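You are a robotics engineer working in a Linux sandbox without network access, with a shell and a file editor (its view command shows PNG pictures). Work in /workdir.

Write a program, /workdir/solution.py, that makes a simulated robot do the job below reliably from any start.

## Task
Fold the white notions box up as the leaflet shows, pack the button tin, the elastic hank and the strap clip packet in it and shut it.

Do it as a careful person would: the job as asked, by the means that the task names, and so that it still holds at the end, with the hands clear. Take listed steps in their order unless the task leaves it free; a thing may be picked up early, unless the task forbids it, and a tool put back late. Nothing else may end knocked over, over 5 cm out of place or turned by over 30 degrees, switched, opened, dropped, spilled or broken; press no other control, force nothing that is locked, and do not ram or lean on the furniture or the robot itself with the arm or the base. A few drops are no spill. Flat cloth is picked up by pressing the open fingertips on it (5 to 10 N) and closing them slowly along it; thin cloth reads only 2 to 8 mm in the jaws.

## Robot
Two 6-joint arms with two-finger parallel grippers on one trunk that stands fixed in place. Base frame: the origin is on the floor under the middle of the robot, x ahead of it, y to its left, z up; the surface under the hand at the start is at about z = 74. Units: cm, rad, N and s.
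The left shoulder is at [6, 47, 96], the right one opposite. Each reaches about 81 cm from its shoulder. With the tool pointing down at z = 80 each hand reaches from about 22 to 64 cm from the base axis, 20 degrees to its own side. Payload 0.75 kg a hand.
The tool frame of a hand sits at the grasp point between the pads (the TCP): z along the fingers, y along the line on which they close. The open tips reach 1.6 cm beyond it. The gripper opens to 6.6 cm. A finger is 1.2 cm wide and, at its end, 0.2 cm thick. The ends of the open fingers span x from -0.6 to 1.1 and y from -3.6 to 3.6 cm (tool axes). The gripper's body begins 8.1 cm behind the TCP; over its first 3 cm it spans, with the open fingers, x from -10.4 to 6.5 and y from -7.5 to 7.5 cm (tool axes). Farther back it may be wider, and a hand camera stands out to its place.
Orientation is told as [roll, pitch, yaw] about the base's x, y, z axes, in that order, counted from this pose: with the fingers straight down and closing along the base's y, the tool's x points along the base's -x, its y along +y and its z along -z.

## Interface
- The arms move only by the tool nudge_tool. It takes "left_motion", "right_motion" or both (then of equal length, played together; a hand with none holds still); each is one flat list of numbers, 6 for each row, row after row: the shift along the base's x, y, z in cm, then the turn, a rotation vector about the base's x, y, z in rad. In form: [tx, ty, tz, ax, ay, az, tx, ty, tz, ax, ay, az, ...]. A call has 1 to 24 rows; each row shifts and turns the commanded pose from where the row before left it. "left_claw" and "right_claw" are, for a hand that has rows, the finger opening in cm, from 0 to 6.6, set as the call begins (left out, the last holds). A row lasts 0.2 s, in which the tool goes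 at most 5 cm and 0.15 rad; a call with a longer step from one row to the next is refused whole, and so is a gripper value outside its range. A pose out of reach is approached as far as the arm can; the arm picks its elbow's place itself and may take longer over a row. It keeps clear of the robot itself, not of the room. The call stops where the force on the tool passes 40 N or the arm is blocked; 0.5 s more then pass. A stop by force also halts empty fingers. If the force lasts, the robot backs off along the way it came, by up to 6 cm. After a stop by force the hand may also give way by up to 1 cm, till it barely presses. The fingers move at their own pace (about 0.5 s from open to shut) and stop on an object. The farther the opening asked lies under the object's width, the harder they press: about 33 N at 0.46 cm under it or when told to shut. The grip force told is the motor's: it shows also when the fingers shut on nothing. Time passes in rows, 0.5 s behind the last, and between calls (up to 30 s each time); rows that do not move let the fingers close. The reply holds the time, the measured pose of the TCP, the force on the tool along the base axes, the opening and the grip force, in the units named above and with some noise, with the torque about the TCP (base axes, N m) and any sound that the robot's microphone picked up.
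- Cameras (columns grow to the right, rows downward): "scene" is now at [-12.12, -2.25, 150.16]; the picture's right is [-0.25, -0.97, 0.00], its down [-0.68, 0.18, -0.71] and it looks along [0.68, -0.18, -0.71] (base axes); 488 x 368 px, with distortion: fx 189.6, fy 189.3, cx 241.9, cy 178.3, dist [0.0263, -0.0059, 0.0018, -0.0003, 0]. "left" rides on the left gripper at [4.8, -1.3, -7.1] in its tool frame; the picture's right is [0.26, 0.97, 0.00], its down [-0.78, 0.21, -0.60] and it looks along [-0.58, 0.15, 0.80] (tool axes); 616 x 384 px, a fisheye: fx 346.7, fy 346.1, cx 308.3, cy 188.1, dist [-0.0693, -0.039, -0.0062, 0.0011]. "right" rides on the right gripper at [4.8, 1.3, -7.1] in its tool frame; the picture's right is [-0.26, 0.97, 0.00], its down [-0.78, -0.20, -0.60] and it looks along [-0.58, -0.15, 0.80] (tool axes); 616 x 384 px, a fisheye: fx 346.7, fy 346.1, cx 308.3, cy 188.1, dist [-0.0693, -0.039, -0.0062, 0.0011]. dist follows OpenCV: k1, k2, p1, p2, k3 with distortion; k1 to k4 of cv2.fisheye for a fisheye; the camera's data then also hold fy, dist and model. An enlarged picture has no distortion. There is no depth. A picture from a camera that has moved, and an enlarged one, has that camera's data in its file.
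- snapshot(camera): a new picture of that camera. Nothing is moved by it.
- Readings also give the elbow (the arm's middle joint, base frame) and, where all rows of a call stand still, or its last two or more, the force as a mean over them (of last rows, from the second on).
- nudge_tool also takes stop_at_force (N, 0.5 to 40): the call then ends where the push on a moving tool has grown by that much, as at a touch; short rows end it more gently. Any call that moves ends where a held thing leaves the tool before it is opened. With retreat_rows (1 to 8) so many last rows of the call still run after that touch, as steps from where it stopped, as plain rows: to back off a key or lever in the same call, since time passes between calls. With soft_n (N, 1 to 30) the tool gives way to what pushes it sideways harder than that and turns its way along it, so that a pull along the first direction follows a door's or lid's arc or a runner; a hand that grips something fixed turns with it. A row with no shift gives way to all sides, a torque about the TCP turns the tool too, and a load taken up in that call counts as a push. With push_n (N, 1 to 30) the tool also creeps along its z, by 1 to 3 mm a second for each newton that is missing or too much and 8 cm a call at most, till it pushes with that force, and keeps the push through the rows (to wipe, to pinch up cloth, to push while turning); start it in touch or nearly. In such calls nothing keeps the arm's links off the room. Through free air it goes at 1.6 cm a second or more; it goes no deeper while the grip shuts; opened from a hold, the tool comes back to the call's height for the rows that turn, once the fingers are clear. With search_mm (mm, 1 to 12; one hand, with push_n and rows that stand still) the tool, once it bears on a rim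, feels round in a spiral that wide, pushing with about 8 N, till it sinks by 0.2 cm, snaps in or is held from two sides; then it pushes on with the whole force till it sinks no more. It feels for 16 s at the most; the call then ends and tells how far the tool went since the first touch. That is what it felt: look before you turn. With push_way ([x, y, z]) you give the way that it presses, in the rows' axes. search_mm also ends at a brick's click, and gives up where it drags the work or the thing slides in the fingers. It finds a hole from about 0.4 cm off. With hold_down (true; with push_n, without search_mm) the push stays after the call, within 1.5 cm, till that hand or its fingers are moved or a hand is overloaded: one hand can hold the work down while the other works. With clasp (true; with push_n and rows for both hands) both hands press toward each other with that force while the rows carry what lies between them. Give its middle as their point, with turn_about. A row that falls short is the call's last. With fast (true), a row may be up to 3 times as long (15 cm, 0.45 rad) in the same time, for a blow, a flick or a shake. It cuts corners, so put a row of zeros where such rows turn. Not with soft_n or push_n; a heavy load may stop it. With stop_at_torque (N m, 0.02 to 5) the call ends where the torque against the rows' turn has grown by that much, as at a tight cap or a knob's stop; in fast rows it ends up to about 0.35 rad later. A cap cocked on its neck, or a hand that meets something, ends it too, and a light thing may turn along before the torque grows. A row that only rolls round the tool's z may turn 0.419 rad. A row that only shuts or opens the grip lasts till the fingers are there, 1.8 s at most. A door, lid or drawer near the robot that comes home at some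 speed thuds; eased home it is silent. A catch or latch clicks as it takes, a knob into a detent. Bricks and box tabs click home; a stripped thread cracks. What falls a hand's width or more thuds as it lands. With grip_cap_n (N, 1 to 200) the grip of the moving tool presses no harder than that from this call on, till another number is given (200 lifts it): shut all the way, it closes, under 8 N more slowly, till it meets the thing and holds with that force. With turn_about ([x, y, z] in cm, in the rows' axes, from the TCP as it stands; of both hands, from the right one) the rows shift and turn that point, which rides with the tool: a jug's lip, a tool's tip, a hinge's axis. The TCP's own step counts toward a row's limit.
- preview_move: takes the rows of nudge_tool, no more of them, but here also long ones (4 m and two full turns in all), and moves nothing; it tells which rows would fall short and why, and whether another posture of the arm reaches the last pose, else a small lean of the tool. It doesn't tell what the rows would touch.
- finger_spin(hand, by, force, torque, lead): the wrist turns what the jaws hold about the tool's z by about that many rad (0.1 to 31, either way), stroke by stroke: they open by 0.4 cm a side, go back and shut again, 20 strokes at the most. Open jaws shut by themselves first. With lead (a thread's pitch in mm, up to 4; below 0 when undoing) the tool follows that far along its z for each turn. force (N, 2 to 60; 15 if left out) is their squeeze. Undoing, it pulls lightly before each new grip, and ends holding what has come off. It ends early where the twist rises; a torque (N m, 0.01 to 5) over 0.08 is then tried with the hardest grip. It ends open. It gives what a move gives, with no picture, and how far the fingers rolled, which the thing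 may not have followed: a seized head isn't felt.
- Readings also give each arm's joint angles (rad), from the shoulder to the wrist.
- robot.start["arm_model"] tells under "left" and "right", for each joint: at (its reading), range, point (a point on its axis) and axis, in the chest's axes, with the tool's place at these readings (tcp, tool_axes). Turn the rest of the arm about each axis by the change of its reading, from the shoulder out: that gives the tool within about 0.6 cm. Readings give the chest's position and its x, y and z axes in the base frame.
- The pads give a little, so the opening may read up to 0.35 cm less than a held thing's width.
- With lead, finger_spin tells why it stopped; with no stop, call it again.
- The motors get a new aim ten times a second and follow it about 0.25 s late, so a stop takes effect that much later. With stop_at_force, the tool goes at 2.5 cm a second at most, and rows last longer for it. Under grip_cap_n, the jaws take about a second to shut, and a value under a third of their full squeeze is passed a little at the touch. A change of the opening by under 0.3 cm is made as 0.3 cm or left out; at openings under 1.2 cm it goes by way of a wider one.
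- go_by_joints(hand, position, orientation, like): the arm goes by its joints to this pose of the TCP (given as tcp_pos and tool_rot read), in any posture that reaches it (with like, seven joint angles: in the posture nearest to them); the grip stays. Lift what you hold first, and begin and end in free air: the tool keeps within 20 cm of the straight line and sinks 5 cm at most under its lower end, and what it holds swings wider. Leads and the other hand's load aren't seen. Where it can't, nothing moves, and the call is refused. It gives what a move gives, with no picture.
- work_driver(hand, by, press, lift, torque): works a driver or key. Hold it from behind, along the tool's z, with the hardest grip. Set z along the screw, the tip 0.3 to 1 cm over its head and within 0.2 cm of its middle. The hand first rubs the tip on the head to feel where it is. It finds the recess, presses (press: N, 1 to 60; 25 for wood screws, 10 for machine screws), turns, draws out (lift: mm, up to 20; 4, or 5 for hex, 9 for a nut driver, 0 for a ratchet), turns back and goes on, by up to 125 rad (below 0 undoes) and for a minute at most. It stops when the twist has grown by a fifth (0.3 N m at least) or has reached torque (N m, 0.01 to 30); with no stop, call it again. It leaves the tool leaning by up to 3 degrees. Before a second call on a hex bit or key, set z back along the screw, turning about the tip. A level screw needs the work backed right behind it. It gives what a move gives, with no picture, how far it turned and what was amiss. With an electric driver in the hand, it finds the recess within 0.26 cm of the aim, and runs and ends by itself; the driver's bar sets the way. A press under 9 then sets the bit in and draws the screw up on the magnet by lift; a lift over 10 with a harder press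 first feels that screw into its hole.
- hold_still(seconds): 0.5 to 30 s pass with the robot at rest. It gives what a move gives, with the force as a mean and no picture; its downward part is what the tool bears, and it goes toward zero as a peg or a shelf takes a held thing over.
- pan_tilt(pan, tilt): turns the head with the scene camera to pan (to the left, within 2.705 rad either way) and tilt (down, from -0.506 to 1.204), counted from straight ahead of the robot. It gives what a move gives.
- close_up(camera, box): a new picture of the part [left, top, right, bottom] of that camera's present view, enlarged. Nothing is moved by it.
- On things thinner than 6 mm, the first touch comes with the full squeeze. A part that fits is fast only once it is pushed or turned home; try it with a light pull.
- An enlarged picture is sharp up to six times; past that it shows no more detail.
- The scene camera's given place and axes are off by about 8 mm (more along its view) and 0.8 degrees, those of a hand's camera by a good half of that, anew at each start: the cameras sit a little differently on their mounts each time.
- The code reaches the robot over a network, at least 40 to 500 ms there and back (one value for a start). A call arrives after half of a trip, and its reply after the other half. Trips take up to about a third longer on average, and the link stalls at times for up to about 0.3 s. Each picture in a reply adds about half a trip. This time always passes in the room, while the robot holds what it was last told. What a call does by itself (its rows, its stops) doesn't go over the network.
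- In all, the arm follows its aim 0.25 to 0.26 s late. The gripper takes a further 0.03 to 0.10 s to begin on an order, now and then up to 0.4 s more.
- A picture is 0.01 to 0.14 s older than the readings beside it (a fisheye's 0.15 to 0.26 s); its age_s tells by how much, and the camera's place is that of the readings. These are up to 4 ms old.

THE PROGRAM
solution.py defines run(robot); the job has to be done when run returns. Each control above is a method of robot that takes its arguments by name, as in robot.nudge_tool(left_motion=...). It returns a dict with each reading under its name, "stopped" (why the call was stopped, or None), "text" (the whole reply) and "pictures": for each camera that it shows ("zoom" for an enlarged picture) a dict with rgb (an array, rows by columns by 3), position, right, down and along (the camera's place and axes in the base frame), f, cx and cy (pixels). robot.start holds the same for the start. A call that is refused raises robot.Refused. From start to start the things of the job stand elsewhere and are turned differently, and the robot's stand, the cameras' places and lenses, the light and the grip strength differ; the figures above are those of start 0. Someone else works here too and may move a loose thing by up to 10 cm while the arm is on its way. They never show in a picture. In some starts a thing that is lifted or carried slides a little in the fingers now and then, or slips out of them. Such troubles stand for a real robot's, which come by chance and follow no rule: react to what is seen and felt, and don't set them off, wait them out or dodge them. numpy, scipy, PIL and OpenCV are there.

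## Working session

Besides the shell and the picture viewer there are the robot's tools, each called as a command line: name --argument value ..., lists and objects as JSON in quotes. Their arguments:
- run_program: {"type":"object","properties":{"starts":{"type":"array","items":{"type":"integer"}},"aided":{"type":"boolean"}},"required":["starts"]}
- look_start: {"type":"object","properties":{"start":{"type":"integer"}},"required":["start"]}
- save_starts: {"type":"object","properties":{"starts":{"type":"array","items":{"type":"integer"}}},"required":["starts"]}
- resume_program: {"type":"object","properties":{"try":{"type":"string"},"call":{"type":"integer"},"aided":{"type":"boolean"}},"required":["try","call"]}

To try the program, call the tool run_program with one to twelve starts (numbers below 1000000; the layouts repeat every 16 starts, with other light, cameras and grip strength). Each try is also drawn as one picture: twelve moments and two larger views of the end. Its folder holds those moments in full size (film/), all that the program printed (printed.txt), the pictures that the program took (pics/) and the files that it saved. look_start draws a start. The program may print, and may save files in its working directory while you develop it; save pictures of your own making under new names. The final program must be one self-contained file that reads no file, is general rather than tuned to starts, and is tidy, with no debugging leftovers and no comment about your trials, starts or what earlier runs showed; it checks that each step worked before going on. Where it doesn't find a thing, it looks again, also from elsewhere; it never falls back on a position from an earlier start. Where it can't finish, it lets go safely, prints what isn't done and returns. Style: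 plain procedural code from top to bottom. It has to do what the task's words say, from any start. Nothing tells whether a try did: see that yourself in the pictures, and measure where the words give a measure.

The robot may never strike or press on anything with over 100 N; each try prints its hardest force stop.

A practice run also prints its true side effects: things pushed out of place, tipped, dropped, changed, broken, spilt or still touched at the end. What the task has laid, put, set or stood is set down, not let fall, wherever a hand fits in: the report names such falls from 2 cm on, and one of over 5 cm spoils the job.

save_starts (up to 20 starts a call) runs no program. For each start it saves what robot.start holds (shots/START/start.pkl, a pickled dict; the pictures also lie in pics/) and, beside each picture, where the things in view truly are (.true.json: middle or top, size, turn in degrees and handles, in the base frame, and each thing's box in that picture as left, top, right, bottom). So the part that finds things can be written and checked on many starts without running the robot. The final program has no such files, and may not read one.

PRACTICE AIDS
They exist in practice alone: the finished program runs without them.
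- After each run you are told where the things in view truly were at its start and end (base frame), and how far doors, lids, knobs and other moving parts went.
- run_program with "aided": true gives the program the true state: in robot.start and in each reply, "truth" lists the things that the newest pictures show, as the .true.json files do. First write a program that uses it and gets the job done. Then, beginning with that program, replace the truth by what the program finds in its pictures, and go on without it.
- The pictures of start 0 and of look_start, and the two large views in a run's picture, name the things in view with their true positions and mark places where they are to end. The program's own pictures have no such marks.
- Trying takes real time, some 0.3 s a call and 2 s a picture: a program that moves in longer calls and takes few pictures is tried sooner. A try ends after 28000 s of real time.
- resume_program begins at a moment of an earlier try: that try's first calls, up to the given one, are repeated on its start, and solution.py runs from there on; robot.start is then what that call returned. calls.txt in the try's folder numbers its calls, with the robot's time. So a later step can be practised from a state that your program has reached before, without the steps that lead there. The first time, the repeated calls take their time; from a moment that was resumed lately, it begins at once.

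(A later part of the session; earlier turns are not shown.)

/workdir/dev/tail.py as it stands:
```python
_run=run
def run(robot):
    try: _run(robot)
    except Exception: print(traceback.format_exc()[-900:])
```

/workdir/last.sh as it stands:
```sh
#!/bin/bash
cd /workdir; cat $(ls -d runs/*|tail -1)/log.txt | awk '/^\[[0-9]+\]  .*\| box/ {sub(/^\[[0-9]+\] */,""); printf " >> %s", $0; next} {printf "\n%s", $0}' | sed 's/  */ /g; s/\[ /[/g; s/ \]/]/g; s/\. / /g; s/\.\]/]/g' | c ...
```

resume_program --try "030_start10" --call 45 --aided true

```text
start 10: the program ran to its end; ended at 198 s after 115 calls; force stops 0; side effects: notions box is still touched; picture: runs/040_start10/film.png
truly, at the start (base frame, cm): white notions box middle [40.4, 8.5, 74.1], turned 180.0 degrees; button tin middle [33.7, 36.0, 75.0], turned -88.0 degrees; white notions box inside top [40.4, 8.3, 74.3], turned 180.0 degrees; elastic hank middle [44.0, 38.2, 74.9], turned -96.0 degrees; strap clip packet middle [42.7, -33.1, 75.0], turned -77.0 degrees; white notions box inner wall middle [40.4, 24.2, 74.1], turned to 0.0 degrees (shut 90.0, open 0.0); white notions box wall top middle [40.4, 21.8, 74.1], turned to -0.0 degrees (shut 90.0, open 0.0); white notions box front wall middle [40.4, 19.3, 74.1], turned to -0.0 degrees (shut 90.0, open 0.0); white notions box right front ear middle [30.1, 19.5, 74.1], turned to -0.0 degrees (shut 90.0, open 0.0); white notions box left front ear middle [50.7, 19.5, 74.1], turned to -0.0 degrees (shut 90.0, open 0.0); white notions box right back ear middle [30.1, -2.3, 74.1], turned to 0.0 degrees (shut 90.0, open 0.0); white notions box right side middle [30.1, 8.5, 74.1], turned to 0.0 degrees (shut 90.0, open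 0.0); white notions box right lid wing middle [31.0, -12.9, 74.1], turned to 0.0 degrees (shut 90.0, open 0.0); white notions box back wall middle [40.4, -2.4, 74.1], turned to -0.0 degrees (shut 90.0, open 0.0); white notions box lid middle [40.4, -12.7, 74.1], turned to 0.0 degrees (shut 90.0, open 0.0); white notions box left side middle [50.7, 8.4, 74.1], turned to 0.0 degrees (shut 90.0, open 0.0)
truly, at the end (base frame, cm): white notions box middle [37.9, 3.5, 74.1], turned -178.0 degrees; button tin middle [33.7, 36.0, 75.0], turned -88.0 degrees; white notions box inside top [37.9, 3.3, 74.3], turned -178.0 degrees; elastic hank middle [44.0, 38.2, 74.9], turned -96.0 degrees; strap clip packet middle [42.7, -33.1, 75.0], turned -77.0 degrees; white notions box back wall middle [38.3, -7.3, 74.2], turned to 0.3 degrees (shut 90.0, open 0.0); white notions box right side middle [29.5, 3.2, 76.3], turned to 83.0 degrees (shut 90.0, open 0.0); white notions box right front ear middle [29.1, 14.2, 76.3], turned to -0.8 degrees (shut 90.0, open 0.0); white notions box left side middle [46.5, 3.8, 76.3], turned to 80.1 degrees (shut 90.0, open 0.0); white notions box left back ear middle [46.9, -7.0, 76.2], turned to -1.3 degrees (shut 90.0, open 0.0); white notions box right back ear middle [29.9, -7.6, 76.3], turned to -0.7 degrees (shut 90.0, open 0.0); white notions box front wall middle [37.6, 14.3, 74.2], turned to 0.0 degrees (shut 90.0, open 0.0); white notions box wall top middle [37.5, 16.8, 74.2], turned to -0.0 degrees (shut 90.0, open 0.0); white notions box inner wall middle [37.4, 19.2, 74.2], turned to -0.0 degrees (shut 90.0, open 0.0); white notions box lid middle [38.7, -17.6, 74.2], turned to -0.3 degrees (shut 90.0, open 0.0); white notions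 box left front ear middle [46.1, 14.8, 76.3], turned to -1.3 degrees (shut 90.0, open 0.0)
truly, parts that move: white notions box inner wall turns from 90 (shut) to 0 (open) degrees: 0 at the start, 0 to 0 on the way, -0 at the end; white notions box wall top turns from 90 (shut) to 0 (open) degrees: -0 at the start, -0 to -0 on the way, -0 at the end; white notions box front wall turns from 90 (shut) to 0 (open) degrees: -0 at the start, -0 to 0.1 on the way, 0 at the end; white notions box right front ear turns from 90 (shut) to 0 (open) degrees: -0 at the start, -11 to -0 on the way, -0.8 at the end; white notions box left front ear turns from 90 (shut) to 0 (open) degrees: -0 at the start, -1.5 to -0 on the way, -1.3 at the end; white notions box right back ear turns from 90 (shut) to 0 (open) degrees: 0 at the start, -11 to 0.1 on the way, -0.7 at the end; white notions box right side turns from 90 (shut) to 0 (open) degrees: 0 at the start, 0 to 139.7 on the way, 83 at the end; white notions box right lid wing turns from 90 (shut) to 0 (open) degrees: 0 at the start, 0 to 0.1 on the way, 0.1 at the end
```

```bash
cd /workdir; ./last.sh 200 | head -45
```

```text
[53] fit left share 1.00 n 187 sur 0.4 place [38.5 3.57] -0.2 >> true | box [38.3, 3.4] 0 
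[58] down tip [4.83 -0.13] in (-1.74,0.13) w 6.57 g 0.0 F [-4 1 19] H [2 3 18] >> | box [38.3, 3.4] 0 
[60] touched tip [4.12 -0.01] in (-1.75,0.13) w 5.87 g 7.7 F [11 -8 11] H [1 3 20] >> | box [38.3, 3.4] 0 
[62] press 29.0 tip [4.14 -0.03] in (-1.73,0.10) w 5.87 g 8.0 F [9 -9 33] H [3 6 18] >> | box [38.3, 3.4] 0 
[64] pinched tip [4.09 0.26] in (-1.74,0.13) w 5.83 g 15.7 F [13 -12 16] H [2 3 20] >> FS=5 | box [38.3, 3.4] 0 
[66] roll 9 tip [3.82 1.03] in (-1.08,0.20) w 4.97 g 10.5 F [11 -10 14] H [1 4 20] >> FS=14 | box [38.2, 3.5] 1 
[68] roll 18 tip [3.06 1.55] in (-1.12,0.23) w 4.38 g 0.1 F [13 -10 17] H [2 4 20] >> | box [38.2, 3.5] 1 
[70] roll 27 tip [2.73 2.23] in (-1.16,0.30) w 4.35 g 0.1 F [12 -11 16] H [1 3 20] >> | box [38.2, 3.5] 1 
[75] fit left share 1.00 n 184 sur 0.6 place [38.3 3.6] 0.6 >> true | box [38.2, 3.5] 1 
[78] down tip [4.58 -0.07] in (-2.01,0.18) w 6.6 g 0.0 F [-8 5 22] H [2 3 20] >> | box [38.2, 3.5] 1 
[80] touched tip [4.24 0.03] in (-1.95,0.16) w 6.19 g 8.1 F [10 -7 7] H [1 3 21] >> FS=2 | box [38.2, 3.5] 1 
[82] press 32.0 tip [4.26 0.03] in (-1.93,0.14) w 6.19 g 8.0 F [11 -9 34] H [3 5 19] >> FS=2 | box [38.1, 3.5] 1 
[84] pinched tip [4.22 0.3] in (-1.94,0.17) w 6.17 g 16.2 F [13 -12 20] H [2 4 21] >> FS=6 | box [38.1, 3.5] 1 
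[86] roll 9 tip [4.06 1.19] in (-1.95,0.22) w 6.08 g 16.3 F [14 -12 20] H [2 3 21] >> FS=17 | box [38.1, 3.5] 1 
[88] roll 18 tip [3.6 2.01] in (-1.31,0.37) w 5.18 g 9.9 F [12 -10 16] H [1 2 22] >> FS=26 | box [38.0, 3.5] 2 
[90] roll 27 tip [2.7 2.37] in (-1.39,0.36) w 4.56 g 0.0 F [12 -13 20] H [2 4 20] >> FS=9 | box [38.0, 3.5] 2 
[95] fit left share 1.00 n 182 sur 0.7 place [38.06 3.67] 1.5 FS=10 >> true FS=9 | box [38.0, 3.5] 2 
[98] at edge tip [4.1 0.03] in (-2.44,0.96) w 6.6 g 1.4 F [16 -8 -4] H [-0 2 24] >> FS=10 | box [37.9, 3.5] 2 
[100] to 40 [3.33 1.97] tip [3.34 1.83] in (-3.18,2.82) w 6.6 g 1.1 F [21 -11 -8] H [1 2 23] >> FS=35 | box [37.9, 3.6] 2 
[102] to 69 [1.64 3.03] tip [1.91 3.15] in (-4.62,4.09) w 6.6 g 1.0 F [18 -9 -4] H [1 1 23] >> FS=61 | box [37.8, 3.6] 2 
[104] to 93 [0 3.25] tip [0.16 3.56] in (-6.37,4.52) w 6.6 g 1.1 F [16 -7 -0] H [-0 1 22] >> FS=87 | box [37.8, 3.6] 2 
[106] to 116 [-1.24 2.99] tip [-1.47 3.13] in (-8.00,4.09) w 6.6 g 0.8 F [13 -5 1] H [1 3 22] >> FS=116 | box [37.8, 3.6] 2 
[108] to 140 [-2.28 2.26] tip [-2.31 2.46] in (-8.82,3.38) w 6.58 g 0.4 F [11 -5 3] H [2 3 22] >> FS=135 | box [37.8, 3.6] 2 
[110] held tip [-2.34 2.45] in (-8.88,3.36) w 6.6 g 0.4 F [8 -3 2] H [1 1 22] >> FS=135 | box [37.8, 3.6] 2 
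[115] fit left share 0.98 n 195 sur 0.7 place [37.89 3.66] 1.9 FS=80 >> true FS=80 | box [37.8, 3.6] 2 
[120] fit left share 1.00 n 163 sur 1.0 place [37.74 3.82] 1.7 FS=80 >> true FS=80 | box [37.8, 3.6] 2 
[124] down tip [4.63 -0.1] in (-1.90,0.19) w 6.54 g 0.1 F [0 -1 24] H [1 3 20] >> FS=80 | box [37.8, 3.6] 2 
[126] touched tip [4.17 -0.11] in (-1.72,0.10) w 5.9 g 7.6 F [-5 8 21] H [1 1 21] >> FS=80 | box [37.8, 3.5] 2 
[128] press 18.7 tip [4.16 -0.08] in (-1.72,0.09) w 5.88 g 8.5 F [-1 2 23] H [-0 2 24] >> FS=80 | box [37.8, 3.5] 2 
[130] pinched tip [4.18 0.18] in (-1.47,0.12) w 5.65 g 14.8 F [-7 9 24] H [0 1 22] >> FS=80 NS=4 | box [37.8, 3.5] 2 
[132] roll 9 tip [4.07 0.88] in (-1.11,0.11) w 5.24 g 14.9 F [-6 7 24] H [1 2 23] >> FS=80 NS=14 | box [37.8, 3.5] 2 
[134] roll 18 tip [3.84 1.61] in (-0.96,0.12) w 5.03 g 11.8 F [-9 8 23] H [-0 2 22] >> FS=80 NS=24 | box [37.8, 3.5] 2 
[136] roll 27 tip [3.48 2.29] in (-0.94,0.14) w 4.92 g 8.6 F [-9 7 22] H [0 1 21] >> FS=80 NS=35 | box [37.8, 3.5] 2 
[141] fit left share 1.00 n 164 sur 0.8 place [37.81 3.79] 1.6 FS=80 NS=12 >> true FS=80 NS=12 | box [37.8, 3.5] 2 
[143] at edge tip [4.07 -0.05] in (-2.46,0.92) w 6.6 g 0.2 F [-11 5 6] H [1 1 22] >> FS=80 NS=12 | box [37.8, 3.5] 2 
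[145] to 41 [3.27 1.93] tip [3.42 1.52] in (-3.11,2.49) w 6.6 g 0.3 F [-7 -0 -10] H [1 1 23] >> FS=80 NS=34 | box [37.9, 3.5] 2 
[147] to 70 [1.57 3.01] tip [2.09 2.82] in (-4.44,3.75) w 6.6 g 0.1 F [-10 4 -3] H [1 1 22] >> FS=80 NS=59 | box [37.9, 3.5] 2 
[149] to 93 [-0.03 3.25] tip [-0.57 3.34] in (-7.10,4.33) w 6.6 g 0.0 F [-11 6 3] H [1 1 23] >> FS=80 NS=100 | box [37.9, 3.5] 2 
[151] to 117 [-1.26 2.99] tip [-1.53 3.04] in (-8.06,4.00) w 6.6 g 0.1 F [-9 4 6] H [2 2 22] >> FS=80 NS=118 | box [37.9, 3.5] 2 
[153] to 140 [-2.28 2.26] tip [-2.43 2.32] in (-8.96,3.27) w 6.6 g 0.0 F [-9 6 12] H [0 2 22] >> FS=80 NS=137 NFE=-4 NBE=-4 | box [37.9, 3.5] 2 
[155] held tip [-2.52 2.2] in (-9.06,3.14) w 6.6 g 0.0 F [-6 3 9] H [-0 2 22] >> FS=80 NS=140 NFE=-11 NBE=-11 | box [37.9, 3.5] 2 
[160] fit left share 0.97 n 153 sur 1.1 place [38.31 3.77] 1.5 FS=80 NS=82 >> true FS=80 NS=83 | box [37.9, 3.5] 2 
saved at 160
```

```bash
cd /workdir; ls; ls src dev runs | head -120; wc -l src/*.py dev/*.py; cat build.sh last.sh
```

```text
__pycache__
build.sh
dev
last.sh
mont.py
old
pics
runs
shots
solution.py
src
start0
tmp
dev:
an8.py
an8b.py
an8c.py
armerr.pkl
armerr.py
armfit.py
boxposes.npy
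clear.py
dbg.py
e1.py
e10.py
e11.py
e12.py
e13.py
e14.py
e15.py
e16.py
e17.py
e18.py
e19.py
e2.py
e3.py
e4.py
e5.py
e6.py
e7.py
e8.py
e9.py
finger.pkl
fitdims.py
fitfinger.py
fitk.py
kin.py
lib.py
lib0.py
model.py
ortho.py
pinch.py
plot.py
t1.py
t_search.py
tail.py
tips.py
vision.py

runs:
002_start1
003_start12
004_start10
005_start10
006_start10
007_start10
008_start10
008_start14
008_start8
009_start10
009_start3
010_start10
011_start10
012_start10
013_start10
013_start3
014_start10
014_start21
015_start10
016_start10
017_start10
018_start10
019_start10
020_start10
021_start10
022_start10
023_start10
024_start10
025_start10
026_start10
027_start10
028_start11
029_start10
029_start5
030_start10
031_start10
032_start10
033_start10
034_start10
035_start10
036_start10
037_start10
038_start10
039_start10
040_start10

src:
a_base.py
b_model.py
c_arm.py
d_vision.py
e_start.py
f_crease.py
    69 src/a_base.py
   144 src/b_model.py
   264 src/c_arm.py
   349 src/d_vision.py
   112 src/e_start.py
   190 src/f_crease.py
     8 dev/an8.py
    29 dev/an8b.py
    30 dev/an8c.py
    39 dev/armerr.py
    30 dev/armfit.py
    43 dev/clear.py
    94 dev/dbg.py
    16 dev/e1.py
    22 dev/e10.py
    46 dev/e11.py
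    53 dev/e12.py
    50 dev/e13.py
    49 dev/e14.py
     7 dev/e15.py
     6 dev/e16.py
     7 dev/e17.py
    36 dev/e18.py
    34 dev/e19.py
    19 dev/e2.py
    29 dev/e3.py
    17 dev/e4.py
     3 dev/e5.py
    21 dev/e6.py
    48 dev/e7.py
    32 dev/e8.py
    27 dev/e9.py
    27 dev/fitdims.py
    63 dev/fitfinger.py
    15 dev/fitk.py
    24 dev/kin.py
     4 dev/lib.py
    84 dev/lib0.py
    90 dev/model.py
    21 dev/ortho.py
    27 dev/pinch.py
    14 dev/plot.py
     5 dev/t1.py
     9 dev/t_search.py
     4 dev/tail.py
    22 dev/tips.py
    52 dev/vision.py
  2384 total
#!/bin/bash
cd /workdir; cat src/*.py dev/dbg.py $1 dev/tail.py > solution.py; python3 -m py_compile solution.py
#!/bin/bash
cd /workdir; cat $(ls -d runs/*|tail -1)/log.txt | awk '/^\[[0-9]+\]  .*\| box/ {sub(/^\[[0-9]+\] */,""); printf " >> %s", $0; next} {printf "\n%s", $0}' | sed 's/  */ /g; s/\[ /[/g; s/ \]/]/g; s/\. / /g; s/\.\]/]/g' | cut -c1-${1:-200}; echo
```

```bash
cd /workdir; cat src/a_base.py src/b_model.py src/c_arm.py
```

```text
"""Fold the notions box, pack it and shut it.

Lengths are in cm, fold angles in degrees. In the box's own frame x points away from the robot,
y towards the double front wall and z up; the lid lies on the side of negative y.
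"""
from types import SimpleNamespace

import cv2
import numpy as np
from scipy.ndimage import map_coordinates
from scipy.spatial import ConvexHull
from scipy.spatial.transform import Rotation

HANDS = ('left', 'right')
UP = np.array([0.0, 0.0, 1.0])
S = SimpleNamespace()


class Trouble(Exception):
    """A step can't be finished."""


# ---------------------------------------------------------------- geometry

def unit(v):
    return np.asarray(v, float) / np.linalg.norm(v)


def turn(vector):
    return Rotation.from_rotvec(vector).as_matrix()


def turn_vector(matrix):
    return Rotation.from_matrix(matrix).as_rotvec()


def wrap(angle):
    return (angle + np.pi) % (2 * np.pi) - np.pi


def tool_axes(fingers, closing):
    """Tool axes for fingers that point one way and close, as nearly as they can, along another."""
    z = unit(fingers)
    y = unit(np.asarray(closing, float) - z * np.dot(closing, z))
    return np.column_stack([np.cross(y, z), y, z])


def inside(points, outline):
    """Which of the points lie in the polygon."""
    a = np.asarray(outline, float)
    b = np.roll(a, -1, axis=0)
    x, y = points[:, :1], points[:, 1:2]
    crosses = (a[:, 1] > y) != (b[:, 1] > y)
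    at = a[:, 0] + (y - a[:, 1]) * (b[:, 0] - a[:, 0]) / (b[:, 1] - a[:, 1] + 1e-12)
    return (crosses & (x < at)).sum(1) % 2 == 1


def mirror(points):
    return [(-x, y) for x, y in points[::-1]]


def both(half):
    return half + mirror(half)


def block(xs, ys, zs):
    return [(x, y, z) for x in xs for y in ys for z in zs]


# ---------------------------------------------------------------- the box

TABLE = 74.0
HALF = 0.15
SIDE = [(8.15, -8.35), (12.35, -8.35), (12.35, 8.35), (8.15, 8.35)]
FRONT_EAR = [(8.4, 8.32), (12.2, 8.32), (12.2, 11.78), (11.18, 13.8), (8.4, 13.8)]
BACK_EAR = [(8.4, -13.28), (11.2, -13.28), (12.18, -11.3), (12.18, -8.33), (8.4, -8.33)]
WING = [(7.7, -28.5), (11.15, -27.15), (11.15, -17.32), (10.52, -16.05), (9.83, -14.95), (9.07, -14.11),
        (8.35, -13.65), (7.7, -13.5)]
INNER_WALL = [(7.8, 13.63), (7.5, 17.6), (6.16, 17.6), (6.02, 17.9), (2.9, 17.9), (2.72, 17.6)]
SLOT = [(2.65, 8.15), (6.25, 8.15), (6.25, 7.72), (2.65, 7.72)]

# Each panel of the flat blank: the panel it hangs on, a point of its crease, the way it runs from there, its outline.
PANELS = {
    'floor': (None, (0, 0), (0, 0), both([(8.15, -8.68), (8.15, 8.65)])),
    'far side': ('floor', (8.15, 0), (1, 0), SIDE),
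    'near side': ('floor', (-8.15, 0), (-1, 0), mirror(SIDE)),
    'far front ear': ('far side', (10.3, 8.32), (0, 1), FRONT_EAR),
    'near front ear': ('near side', (-10.3, 8.32), (0, 1), mirror(FRONT_EAR)),
    'far back ear': ('far side', (10.3, -8.33), (0, -1), BACK_EAR),
    'near back ear': ('near side', (-10.3, -8.33), (0, -1), mirror(BACK_EAR)),
    'front wall': ('floor', (0, 8.65), (0, 1), both([(8.22, 8.65), (8.22, 12.95)])),
    'wall top': ('front wall', (0, 12.95), (0, 1), both([(7.8, 12.95), (7.8, 13.63)])),
    'inner wall': ('wall top', (0, 13.63), (0, 1), both(INNER_WALL)),
    'back wall': ('floor', (0, -8.68), (0, -1), both([(8.1, -12.98), (8.1, -8.68)])),
    'lid': ('back wall', (0, -12.98), (0, -1), both([(7.7, -29.28), (7.7, -12.98)])),
    'far wing': ('lid', (7.7, -21), (1, 0), WING),
    'near wing': ('lid', (-7.7, -21), (-1, 0), mirror(WING)),
    'flap': ('lid', (0, -29.28), (0, -1), both([(6.05, -32.6), (7.16, -29.28)])),
}
NAMES = list(PANELS)
PIVOT = np.array([[*PANELS[n][1], 0.0] for n in NAMES])
HINGE = np.array([[PANELS[n][2][1], -PANELS[n][2][0], 0.0] for n in NAMES])


def ancestors(name):
    return [] if name is None else [name] + ancestors(PANELS[name][0])


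CARRIES = np.array([[hinge in ancestors(panel) for hinge in NAMES] for panel in NAMES])


def cut_edges(step=0.35):
    """Points on the blank's cut edges: their panels, their places and the outward directions."""
    found = []
    loops = [(k, PANELS[n][3]) for k, n in enumerate(NAMES)] + [(0, SLOT), (0, mirror(SLOT))]
    for number, (k, outline) in enumerate(loops):
        for a, b in zip(np.array(outline), np.roll(outline, -1, axis=0)):
            length = np.linalg.norm(b - a)
            out = np.array([b[1] - a[1], a[0] - b[0]]) / length
            count = int(length / step + 0.3)
            for p in a + np.outer((np.arange(count) + 0.5) / max(count, 1), b - a):
                joined = any(inside((p + 0.08 * out)[None], PANELS[n][3])[0] for n in NAMES)
                if number >= len(NAMES) or not joined:
                    found.append([k, *p, 0, *out, 0])
    found = np.array(found)
    return found[:, 0].astype(int), found[:, 1:4], found[:, 4:7]


EDGE_PANEL, EDGE_AT, EDGE_OUT = cut_edges()


def panel_frames(place, folds):
    """The rotations and offsets that carry the flat panels into the base frame (folds in rad)."""
    turns = turn(HINGE * folds[:, None])
    Rs, ts = [turn(UP * place[2])], [np.array([place[0], place[1], TABLE + HALF])]
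    for k in range(1, len(NAMES)):
        parent = NAMES.index(PANELS[NAMES[k]][0])
        Rs.append(Rs[parent] @ turns[k])
        ts.append(ts[parent] + Rs[parent] @ (PIVOT[k] - turns[k] @ PIVOT[k]))
    return np.array(Rs), np.array(ts)


def carried(frames, panels, points):
    return np.einsum('nij,nj->ni', frames[0][panels], points) + frames[1][panels]


def seen_edges(frames, eye):
    """The edge points on the faces that are turned to the eye, and which of them no panel hides."""
    Rs, ts = frames
    face = np.sign(np.einsum('ki,ki->k', Rs[:, :, 2], eye - ts))
    local = EDGE_AT + np.outer(face[EDGE_PANEL] * HALF, UP)
    points = carried(frames, EDGE_PANEL, local)
    sight = eye - points
    seen = np.abs(np.einsum('ni,ni->n', Rs[EDGE_PANEL, :, 2], sight)) > 0.12 * np.linalg.norm(sight, axis=1)
    for k, name in enumerate(NAMES):
        a, e = (points - ts[k]) @ Rs[k], (eye - ts[k]) @ Rs[k]
        for level in (-HALF, HALF):
            t = (level - a[:, 2]) / (e[2] - a[:, 2])
            hit = a + t[:, None] * (e - a)
            seen &= ~((t > 1e-4) & (t < 1) & (EDGE_PANEL != k) & inside(hit, PANELS[name][3]))
    return local, seen


# ---------------------------------------------------------------- what is believed

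# One vector holds the box's place, its folds, both arms' joint offsets and the head camera's error.
PLACE = slice(0, 3)
FOLDS = slice(3, 18)
OFFSET = {'left': slice(18, 24), 'right': slice(24, 30)}
HEAD = slice(30, 36)


def reset_belief():
    S.x = np.zeros(36)
    joints = np.radians([2.5, 0.6, 0.8, 5, 3, 4])
    S.cov = np.diag(np.r_[10, 10, 1, np.full(15, 0.004), joints, joints, 0.8, 0.8, 0.8, 0.015, 0.015, 0.015] ** 2)


def fold(name):
    return np.degrees(S.x[FOLDS][NAMES.index(name)])


def fold_doubt(name):
    return np.degrees(np.sqrt(np.diag(S.cov)[FOLDS][NAMES.index(name)]))


def expect(name, angle, doubt):
    """Forget what was seen of a fold and take it to be at about this angle."""
    k = FOLDS.start + NAMES.index(name)
    S.x[k] = np.radians(angle)
    S.cov[k, :] = S.cov[:, k] = 0
    S.cov[k, k] = np.radians(doubt) ** 2


def loosen(shift, folds=0.0):
    """Allow for the box having slid, and its folds having changed, by about this much."""
    S.cov[PLACE, PLACE] += np.diag([shift, shift, shift / 10]) ** 2
    S.cov[FOLDS, FOLDS] += np.diag((np.abs(S.x[FOLDS]) > 0.1) * np.radians(folds)) ** 2


def box_axes():
    return turn(UP * S.x[2])


def at_box(point):
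    """A point of the box's frame, whose z counts from the table, in the base frame."""
    return box_axes() @ np.asarray(point, float) + [S.x[0], S.x[1], TABLE]


def in_box(point):
    return (np.asarray(point, float) - [S.x[0], S.x[1], TABLE]) @ box_axes()


# ---------------------------------------------------------------- the arms

TIP = np.array([0.3, 0.0, 1.6])
FINGER = [(x, y, z) for z, xs, ys in ((1.6, (-0.2, 0.8), (0.0, 0.2)), (-3.7, (-2.05, 2.15), (0.45, 2.1)),
                                      (-5.4, (-2.75, 3.25), (0.6, 2.8)), (-8.0, (-2.15, 2.65), (0.6, 2.8)))
          for x in xs for y in ys]
HAND_BODY = [block((-2.3, 2.8), (-7.7, 7.7), (-11, -8)), block((-3, 3.5), (-3, 3), (-22, -8)),
             block((-10.5, 0), (-2.8, 2.8), (-15.5, -9.5)), block((2, 6.3), (-2.6, 2.6), (-9.5, -5.8))]
OPEN = 6.6
STIFFNESS = np.array([84.0, 275.0, 290.0, 47.0, 90.0, 10.0])


def load_arm(hand):
    model = S.robot.start['arm_model'][hand]
    used = [k for k, axis in enumerate(model['axis']) if np.any(axis)]
    chest = np.array(S.robot.start['chest position'])
    return SimpleNamespace(
        used=used, at=np.array(model['at'])[used], range=np.array(model['range'])[used],
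        axis=np.array([unit(model['axis'][k]) for k in used]), point=np.array(model['point'])[used] + chest,
        tcp=np.array(model['tcp']) + chest, axes=Rotation.from_matrix(np.array(model['tool_axes']).T).as_matrix(),
        aim=None, lead=None, push=None, bend=None, sent=None, moves=0, slack=np.zeros(6), mount=None)


def chain(hand, q):
    """The TCP, the tool axes, and the joints' axes and points at these joint angles."""
    arm = S.arm[hand]
    R, t, axes, points = np.eye(3), np.zeros(3), [], []
    for axis, point, T in zip(arm.axis, arm.point, turn(arm.axis * (q - arm.at)[:, None])):
        axes.append(R @ axis)
        points.append(R @ point + t)
        t, R = t + R @ (point - T @ point), R @ T
    return R @ arm.tcp + t, R @ arm.axes, np.array(axes), np.array(points)


def solve_joints(hand, pose, q):
    """Joint angles near q for a pose of the TCP, and by how much they miss it."""
    low, high = S.arm[hand].range.T
    for _ in range(50):
        p, R, axes, points = chain(hand, q)
        miss = np.r_[pose[0] - p, 20 * turn_vector(pose[1] @ R.T)]
        if np.abs(miss).max() < 2e-3:
            break
        J = np.vstack([np.cross(axes, p - points).T, 20 * axes.T])
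        step = np.linalg.solve(J.T @ J + 0.1 * np.eye(6), J.T @ miss)
        q = np.clip(q + step / max(1.0, np.abs(step).max() / 0.3), low + 0.12, high - 0.12)
    return q, np.abs(miss).max()


def posture(hand, pose):
    """Joint angles for a pose anywhere in reach, with the wrist not flipped; None if there are none."""
    for roll in (0.0, 2.0, -2.0):
        q, miss = solve_joints(hand, pose, np.array([0.7, 0.5, 1.2, 0.0, 1.2, roll]))
        if miss < 0.02 and abs(q[3]) < 2.0:
            return q
    return None


def ease(hand, poses):
    """The least margin, in rad, that the poses leave to a stretched arm, a straight wrist and the joints' ends."""
    low, high = S.arm[hand].range.T
    q, least = posture(hand, poses[0]), 0.5
    if q is None:
        return -1.0
    for pose in poses:
        q, miss = solve_joints(hand, pose, q)
        least = min(least, q[2] - 0.25, abs(q[4]) - 0.1, (q - low).min(), (high - q).min(), 0.5 - 10 * miss)
    return least


def easiest(hand, choices, poses_for):
    """The choice whose poses the arm takes most easily; the earlier choices are preferred."""
    return choices[int(np.argmax([ease(hand, poses_for(c)) - 0.02 * k for k, c in enumerate(choices)]))]


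def read_pose(hand):
    angles = Rotation.from_euler('xyz', S.reading[hand + '_tool_rot']).as_matrix()
    return np.array(S.reading[hand + '_tcp_pos'], float), angles @ np.diag([-1.0, 1.0, -1.0])


def read_joints(hand):
    """The motors' joint angles, worked out from the pose reading, which is the finer one."""
    return solve_joints(hand, read_pose(hand), np.array(S.reading[hand + '_joint angles'])[S.arm[hand].used])[0]


def offset(hand):
    return S.x[OFFSET[hand]] + S.arm[hand].slack


def pose_now(hand):
    """Where the TCP truly is."""
    return chain(hand, read_joints(hand) + offset(hand))[:2]


def pose_aimed(hand):
    """Where the TCP would be if nothing were in its way."""
    return chain(hand, S.arm[hand].aim + offset(hand))[:2]


def tip_now(hand, point=TIP):
    p, R = pose_now(hand)
    return p + R @ point


def opening(hand):
    return S.reading[hand + '_grip_width']


def note(reply):
    if 'left_tcp_pos' in reply:
        S.reading = reply
    return reply


def give(hand, q):
    """How far the joints sag under the arm's weight, and how far friction lets them lag."""
    p, R, axes, points = chain(hand, q)
    elbow, grip = (np.cross(axes, centre - points)[:, 2] / 100 for centre in (points[2], p - 10 * R[:, 2]))
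    sag = -np.array([0, 1.98, 0.99, 5.88, 3.07, 0]) * grip - [0, 1.32 * elbow[1], 0, 0, 0, 0]
    return np.radians(sag), np.radians([0.04, 0.13 + 1.4 * abs(grip[1]), 0.42, 0.2, 0.18, 0.22])


def bend_for(hand, q, force):
    """How far the joints have to be told beyond their angles for the fingertips to push with this force."""
    p, R, axes, points = chain(hand, q)
    return np.cross(axes, (p + R @ TIP - points) / 100) @ force / STIFFNESS


def command_for(hand, q):
    """The pose to ask for, so that the motors come to rest at these angles."""
    arm = S.arm[hand]
    return chain(hand, q + arm.bend + arm.lead - give(hand, q)[0])[:2]


def start_from_here(hand):
    """Take the arm's aim to be where it stands."""
    arm = S.arm[hand]
    arm.aim, arm.moves = read_joints(hand), 0
    arm.lead, arm.push, arm.bend = np.zeros(6), np.zeros(3), np.zeros(6)
    arm.sent = command_for(hand, arm.aim)


def in_free_air(hand):
    """After a move on which the hand touched nothing, learn what the arm was truly told."""
    arm = S.arm[hand]
    q = read_joints(hand)
    gain = 1.0 if arm.moves == 0 else 0.5
    p, R = command_for(hand, q)
    arm.sent = arm.sent[0] + gain * (p - arm.sent[0]), turn(gain * turn_vector(R @ arm.sent[1].T)) @ arm.sent[1]
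    arm.aim, arm.moves = q, arm.moves + 1


def drive(paths, claws=None, pushes=None, **options):
    """Play paths of true joint angles, one set to a row, leading each joint by its sag, friction and load.

    A hand's push is given row by row, or as one force that is reached within three rows.
    Returns why the motion was stopped, or None.
    """
    count = max(len(path) for path in paths.values())
    forces = {}
    for hand in paths:
        now, goal = S.arm[hand].push, (pushes or {}).get(hand, S.arm[hand].push)
        ramp = np.minimum(1, np.arange(1, count + 1) / min(3, count))
        forces[hand] = goal if np.ndim(goal) == 2 else now + np.outer(ramp, goal - now)
    for first in range(0, count, 24):
        call = dict(options)
        for hand, path in paths.items():
            arm, rows = S.arm[hand], []
            for k in range(first, min(first + 24, count)):
                aim, arm.push = path[min(k, len(path) - 1)] - offset(hand), forces[hand][min(k, len(forces[hand]) - 1)]
                lag, bend = give(hand, aim)[1], bend_for(hand, aim, arm.push)
                arm.lead = np.clip(arm.lead + 8 * (aim + bend - arm.aim - arm.bend), -lag, lag)
                arm.aim, arm.bend = aim, bend
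                p, R = command_for(hand, aim)
                step, swing = p - arm.sent[0], turn_vector(R @ arm.sent[1].T)
                over = max(1.0, np.linalg.norm(step) / 4.9, np.linalg.norm(swing) / 0.148)
                arm.sent = arm.sent[0] + step / over, turn(swing / over) @ arm.sent[1]
                rows += [*step / over, *swing / over]
            call[hand + '_motion'] = [float(v) for v in rows]
            if claws and hand in claws:
                call[hand + '_claw'] = float(claws[hand])
        stopped = note(S.robot.nudge_tool(**call))['stopped']
        if stopped:
            for hand in HANDS:
                start_from_here(hand)
            return stopped
    return None


def line_path(hand, poses, pace):
    """Joint angles along straight lines through the poses, at this many cm to a row."""
    q = S.arm[hand].aim + offset(hand)
    p, R = chain(hand, q)[:2]
    path = []
    for p_next, R_next in poses:
        swing = turn_vector(R_next @ R.T)
        count = max(1, int(np.ceil(max(np.linalg.norm(p_next - p) / pace, np.linalg.norm(swing) / min(0.11, 0.1 * pace)))))
        for t in np.arange(1, count + 1) / count:
            q, miss = solve_joints(hand, (p + t * (p_next - p), turn(t * swing) @ R), q)
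            if miss > 0.5:
                raise Trouble(f'the {hand} hand does not reach {np.round(p_next, 1)}')
            path.append(q)
        p, R = p_next, R_next
    return path


def glide(hand, poses, pace=1.0, claw=None, push=None, **options):
    claws, pushes = (None if value is None else {hand: value} for value in (claw, push))
    return drive({hand: line_path(hand, poses, pace)}, claws, pushes, **options)


def follow(hand, steps, claw=None, **options):
    """Play poses, one to a row, each with the force that the fingertips are to push with there."""
    q, path = S.arm[hand].aim + offset(hand), []
    for pose, _ in steps:
        q, miss = solve_joints(hand, pose, q)
        if miss > 0.5:
            raise Trouble(f'the {hand} hand does not reach {np.round(pose[0], 1)}')
        path.append(q)
    forces = np.array([force for _, force in steps])
    return drive({hand: path}, None if claw is None else {hand: claw}, {hand: forces}, **options)


def shift(hand, by, pace=1.0, **options):
    p, R = pose_aimed(hand)
    return glide(hand, [(p + by, R)], pace, **options)


def settle(hand, pose, within=0.17, tries=3):
    """Correct the hand, which touches nothing, until it stands at the pose."""
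    for _ in range(tries):
        p, R = pose_now(hand)
        if np.linalg.norm(pose[0] - p) < within and np.linalg.norm(turn_vector(pose[1] @ R.T)) < 0.02:
            return
        glide(hand, [pose], 1.5)
        in_free_air(hand)


def joint_path(hand, pose):
    """Joint angles from here to a pose, with all joints turning evenly."""
    goal = posture(hand, pose)
    if goal is None:
        raise Trouble(f'the {hand} hand does not reach {np.round(pose[0], 1)}')
    start = S.arm[hand].aim + offset(hand)
    fine = [chain(hand, start + t * (goal - start))[:2] for t in np.linspace(0, 1, 11)]
    rate = max(max(np.linalg.norm(b[0] - a[0]) / 3.5, np.linalg.norm(turn_vector(b[1] @ a[1].T)) / 0.115)
               for a, b in zip(fine, fine[1:]))
    count = max(1, int(np.ceil(10 * rate)))
    return [start + (goal - start) * k / count for k in range(1, count + 1)]


def travel(poses, claws=None):
    """Swing one or both hands through free air."""
    stopped = drive({hand: joint_path(hand, pose) for hand, pose in poses.items()}, claws)
    for hand in poses:
        in_free_air(hand)
    return stopped


def box_pose(point, fingers, closing, on_hand=TIP):
    """The pose that puts a point of the hand at a point of the box, with directions in the box's frame."""
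    R = box_axes() @ tool_axes(fingers, closing)
    return at_box(point) - R @ on_hand, R
```

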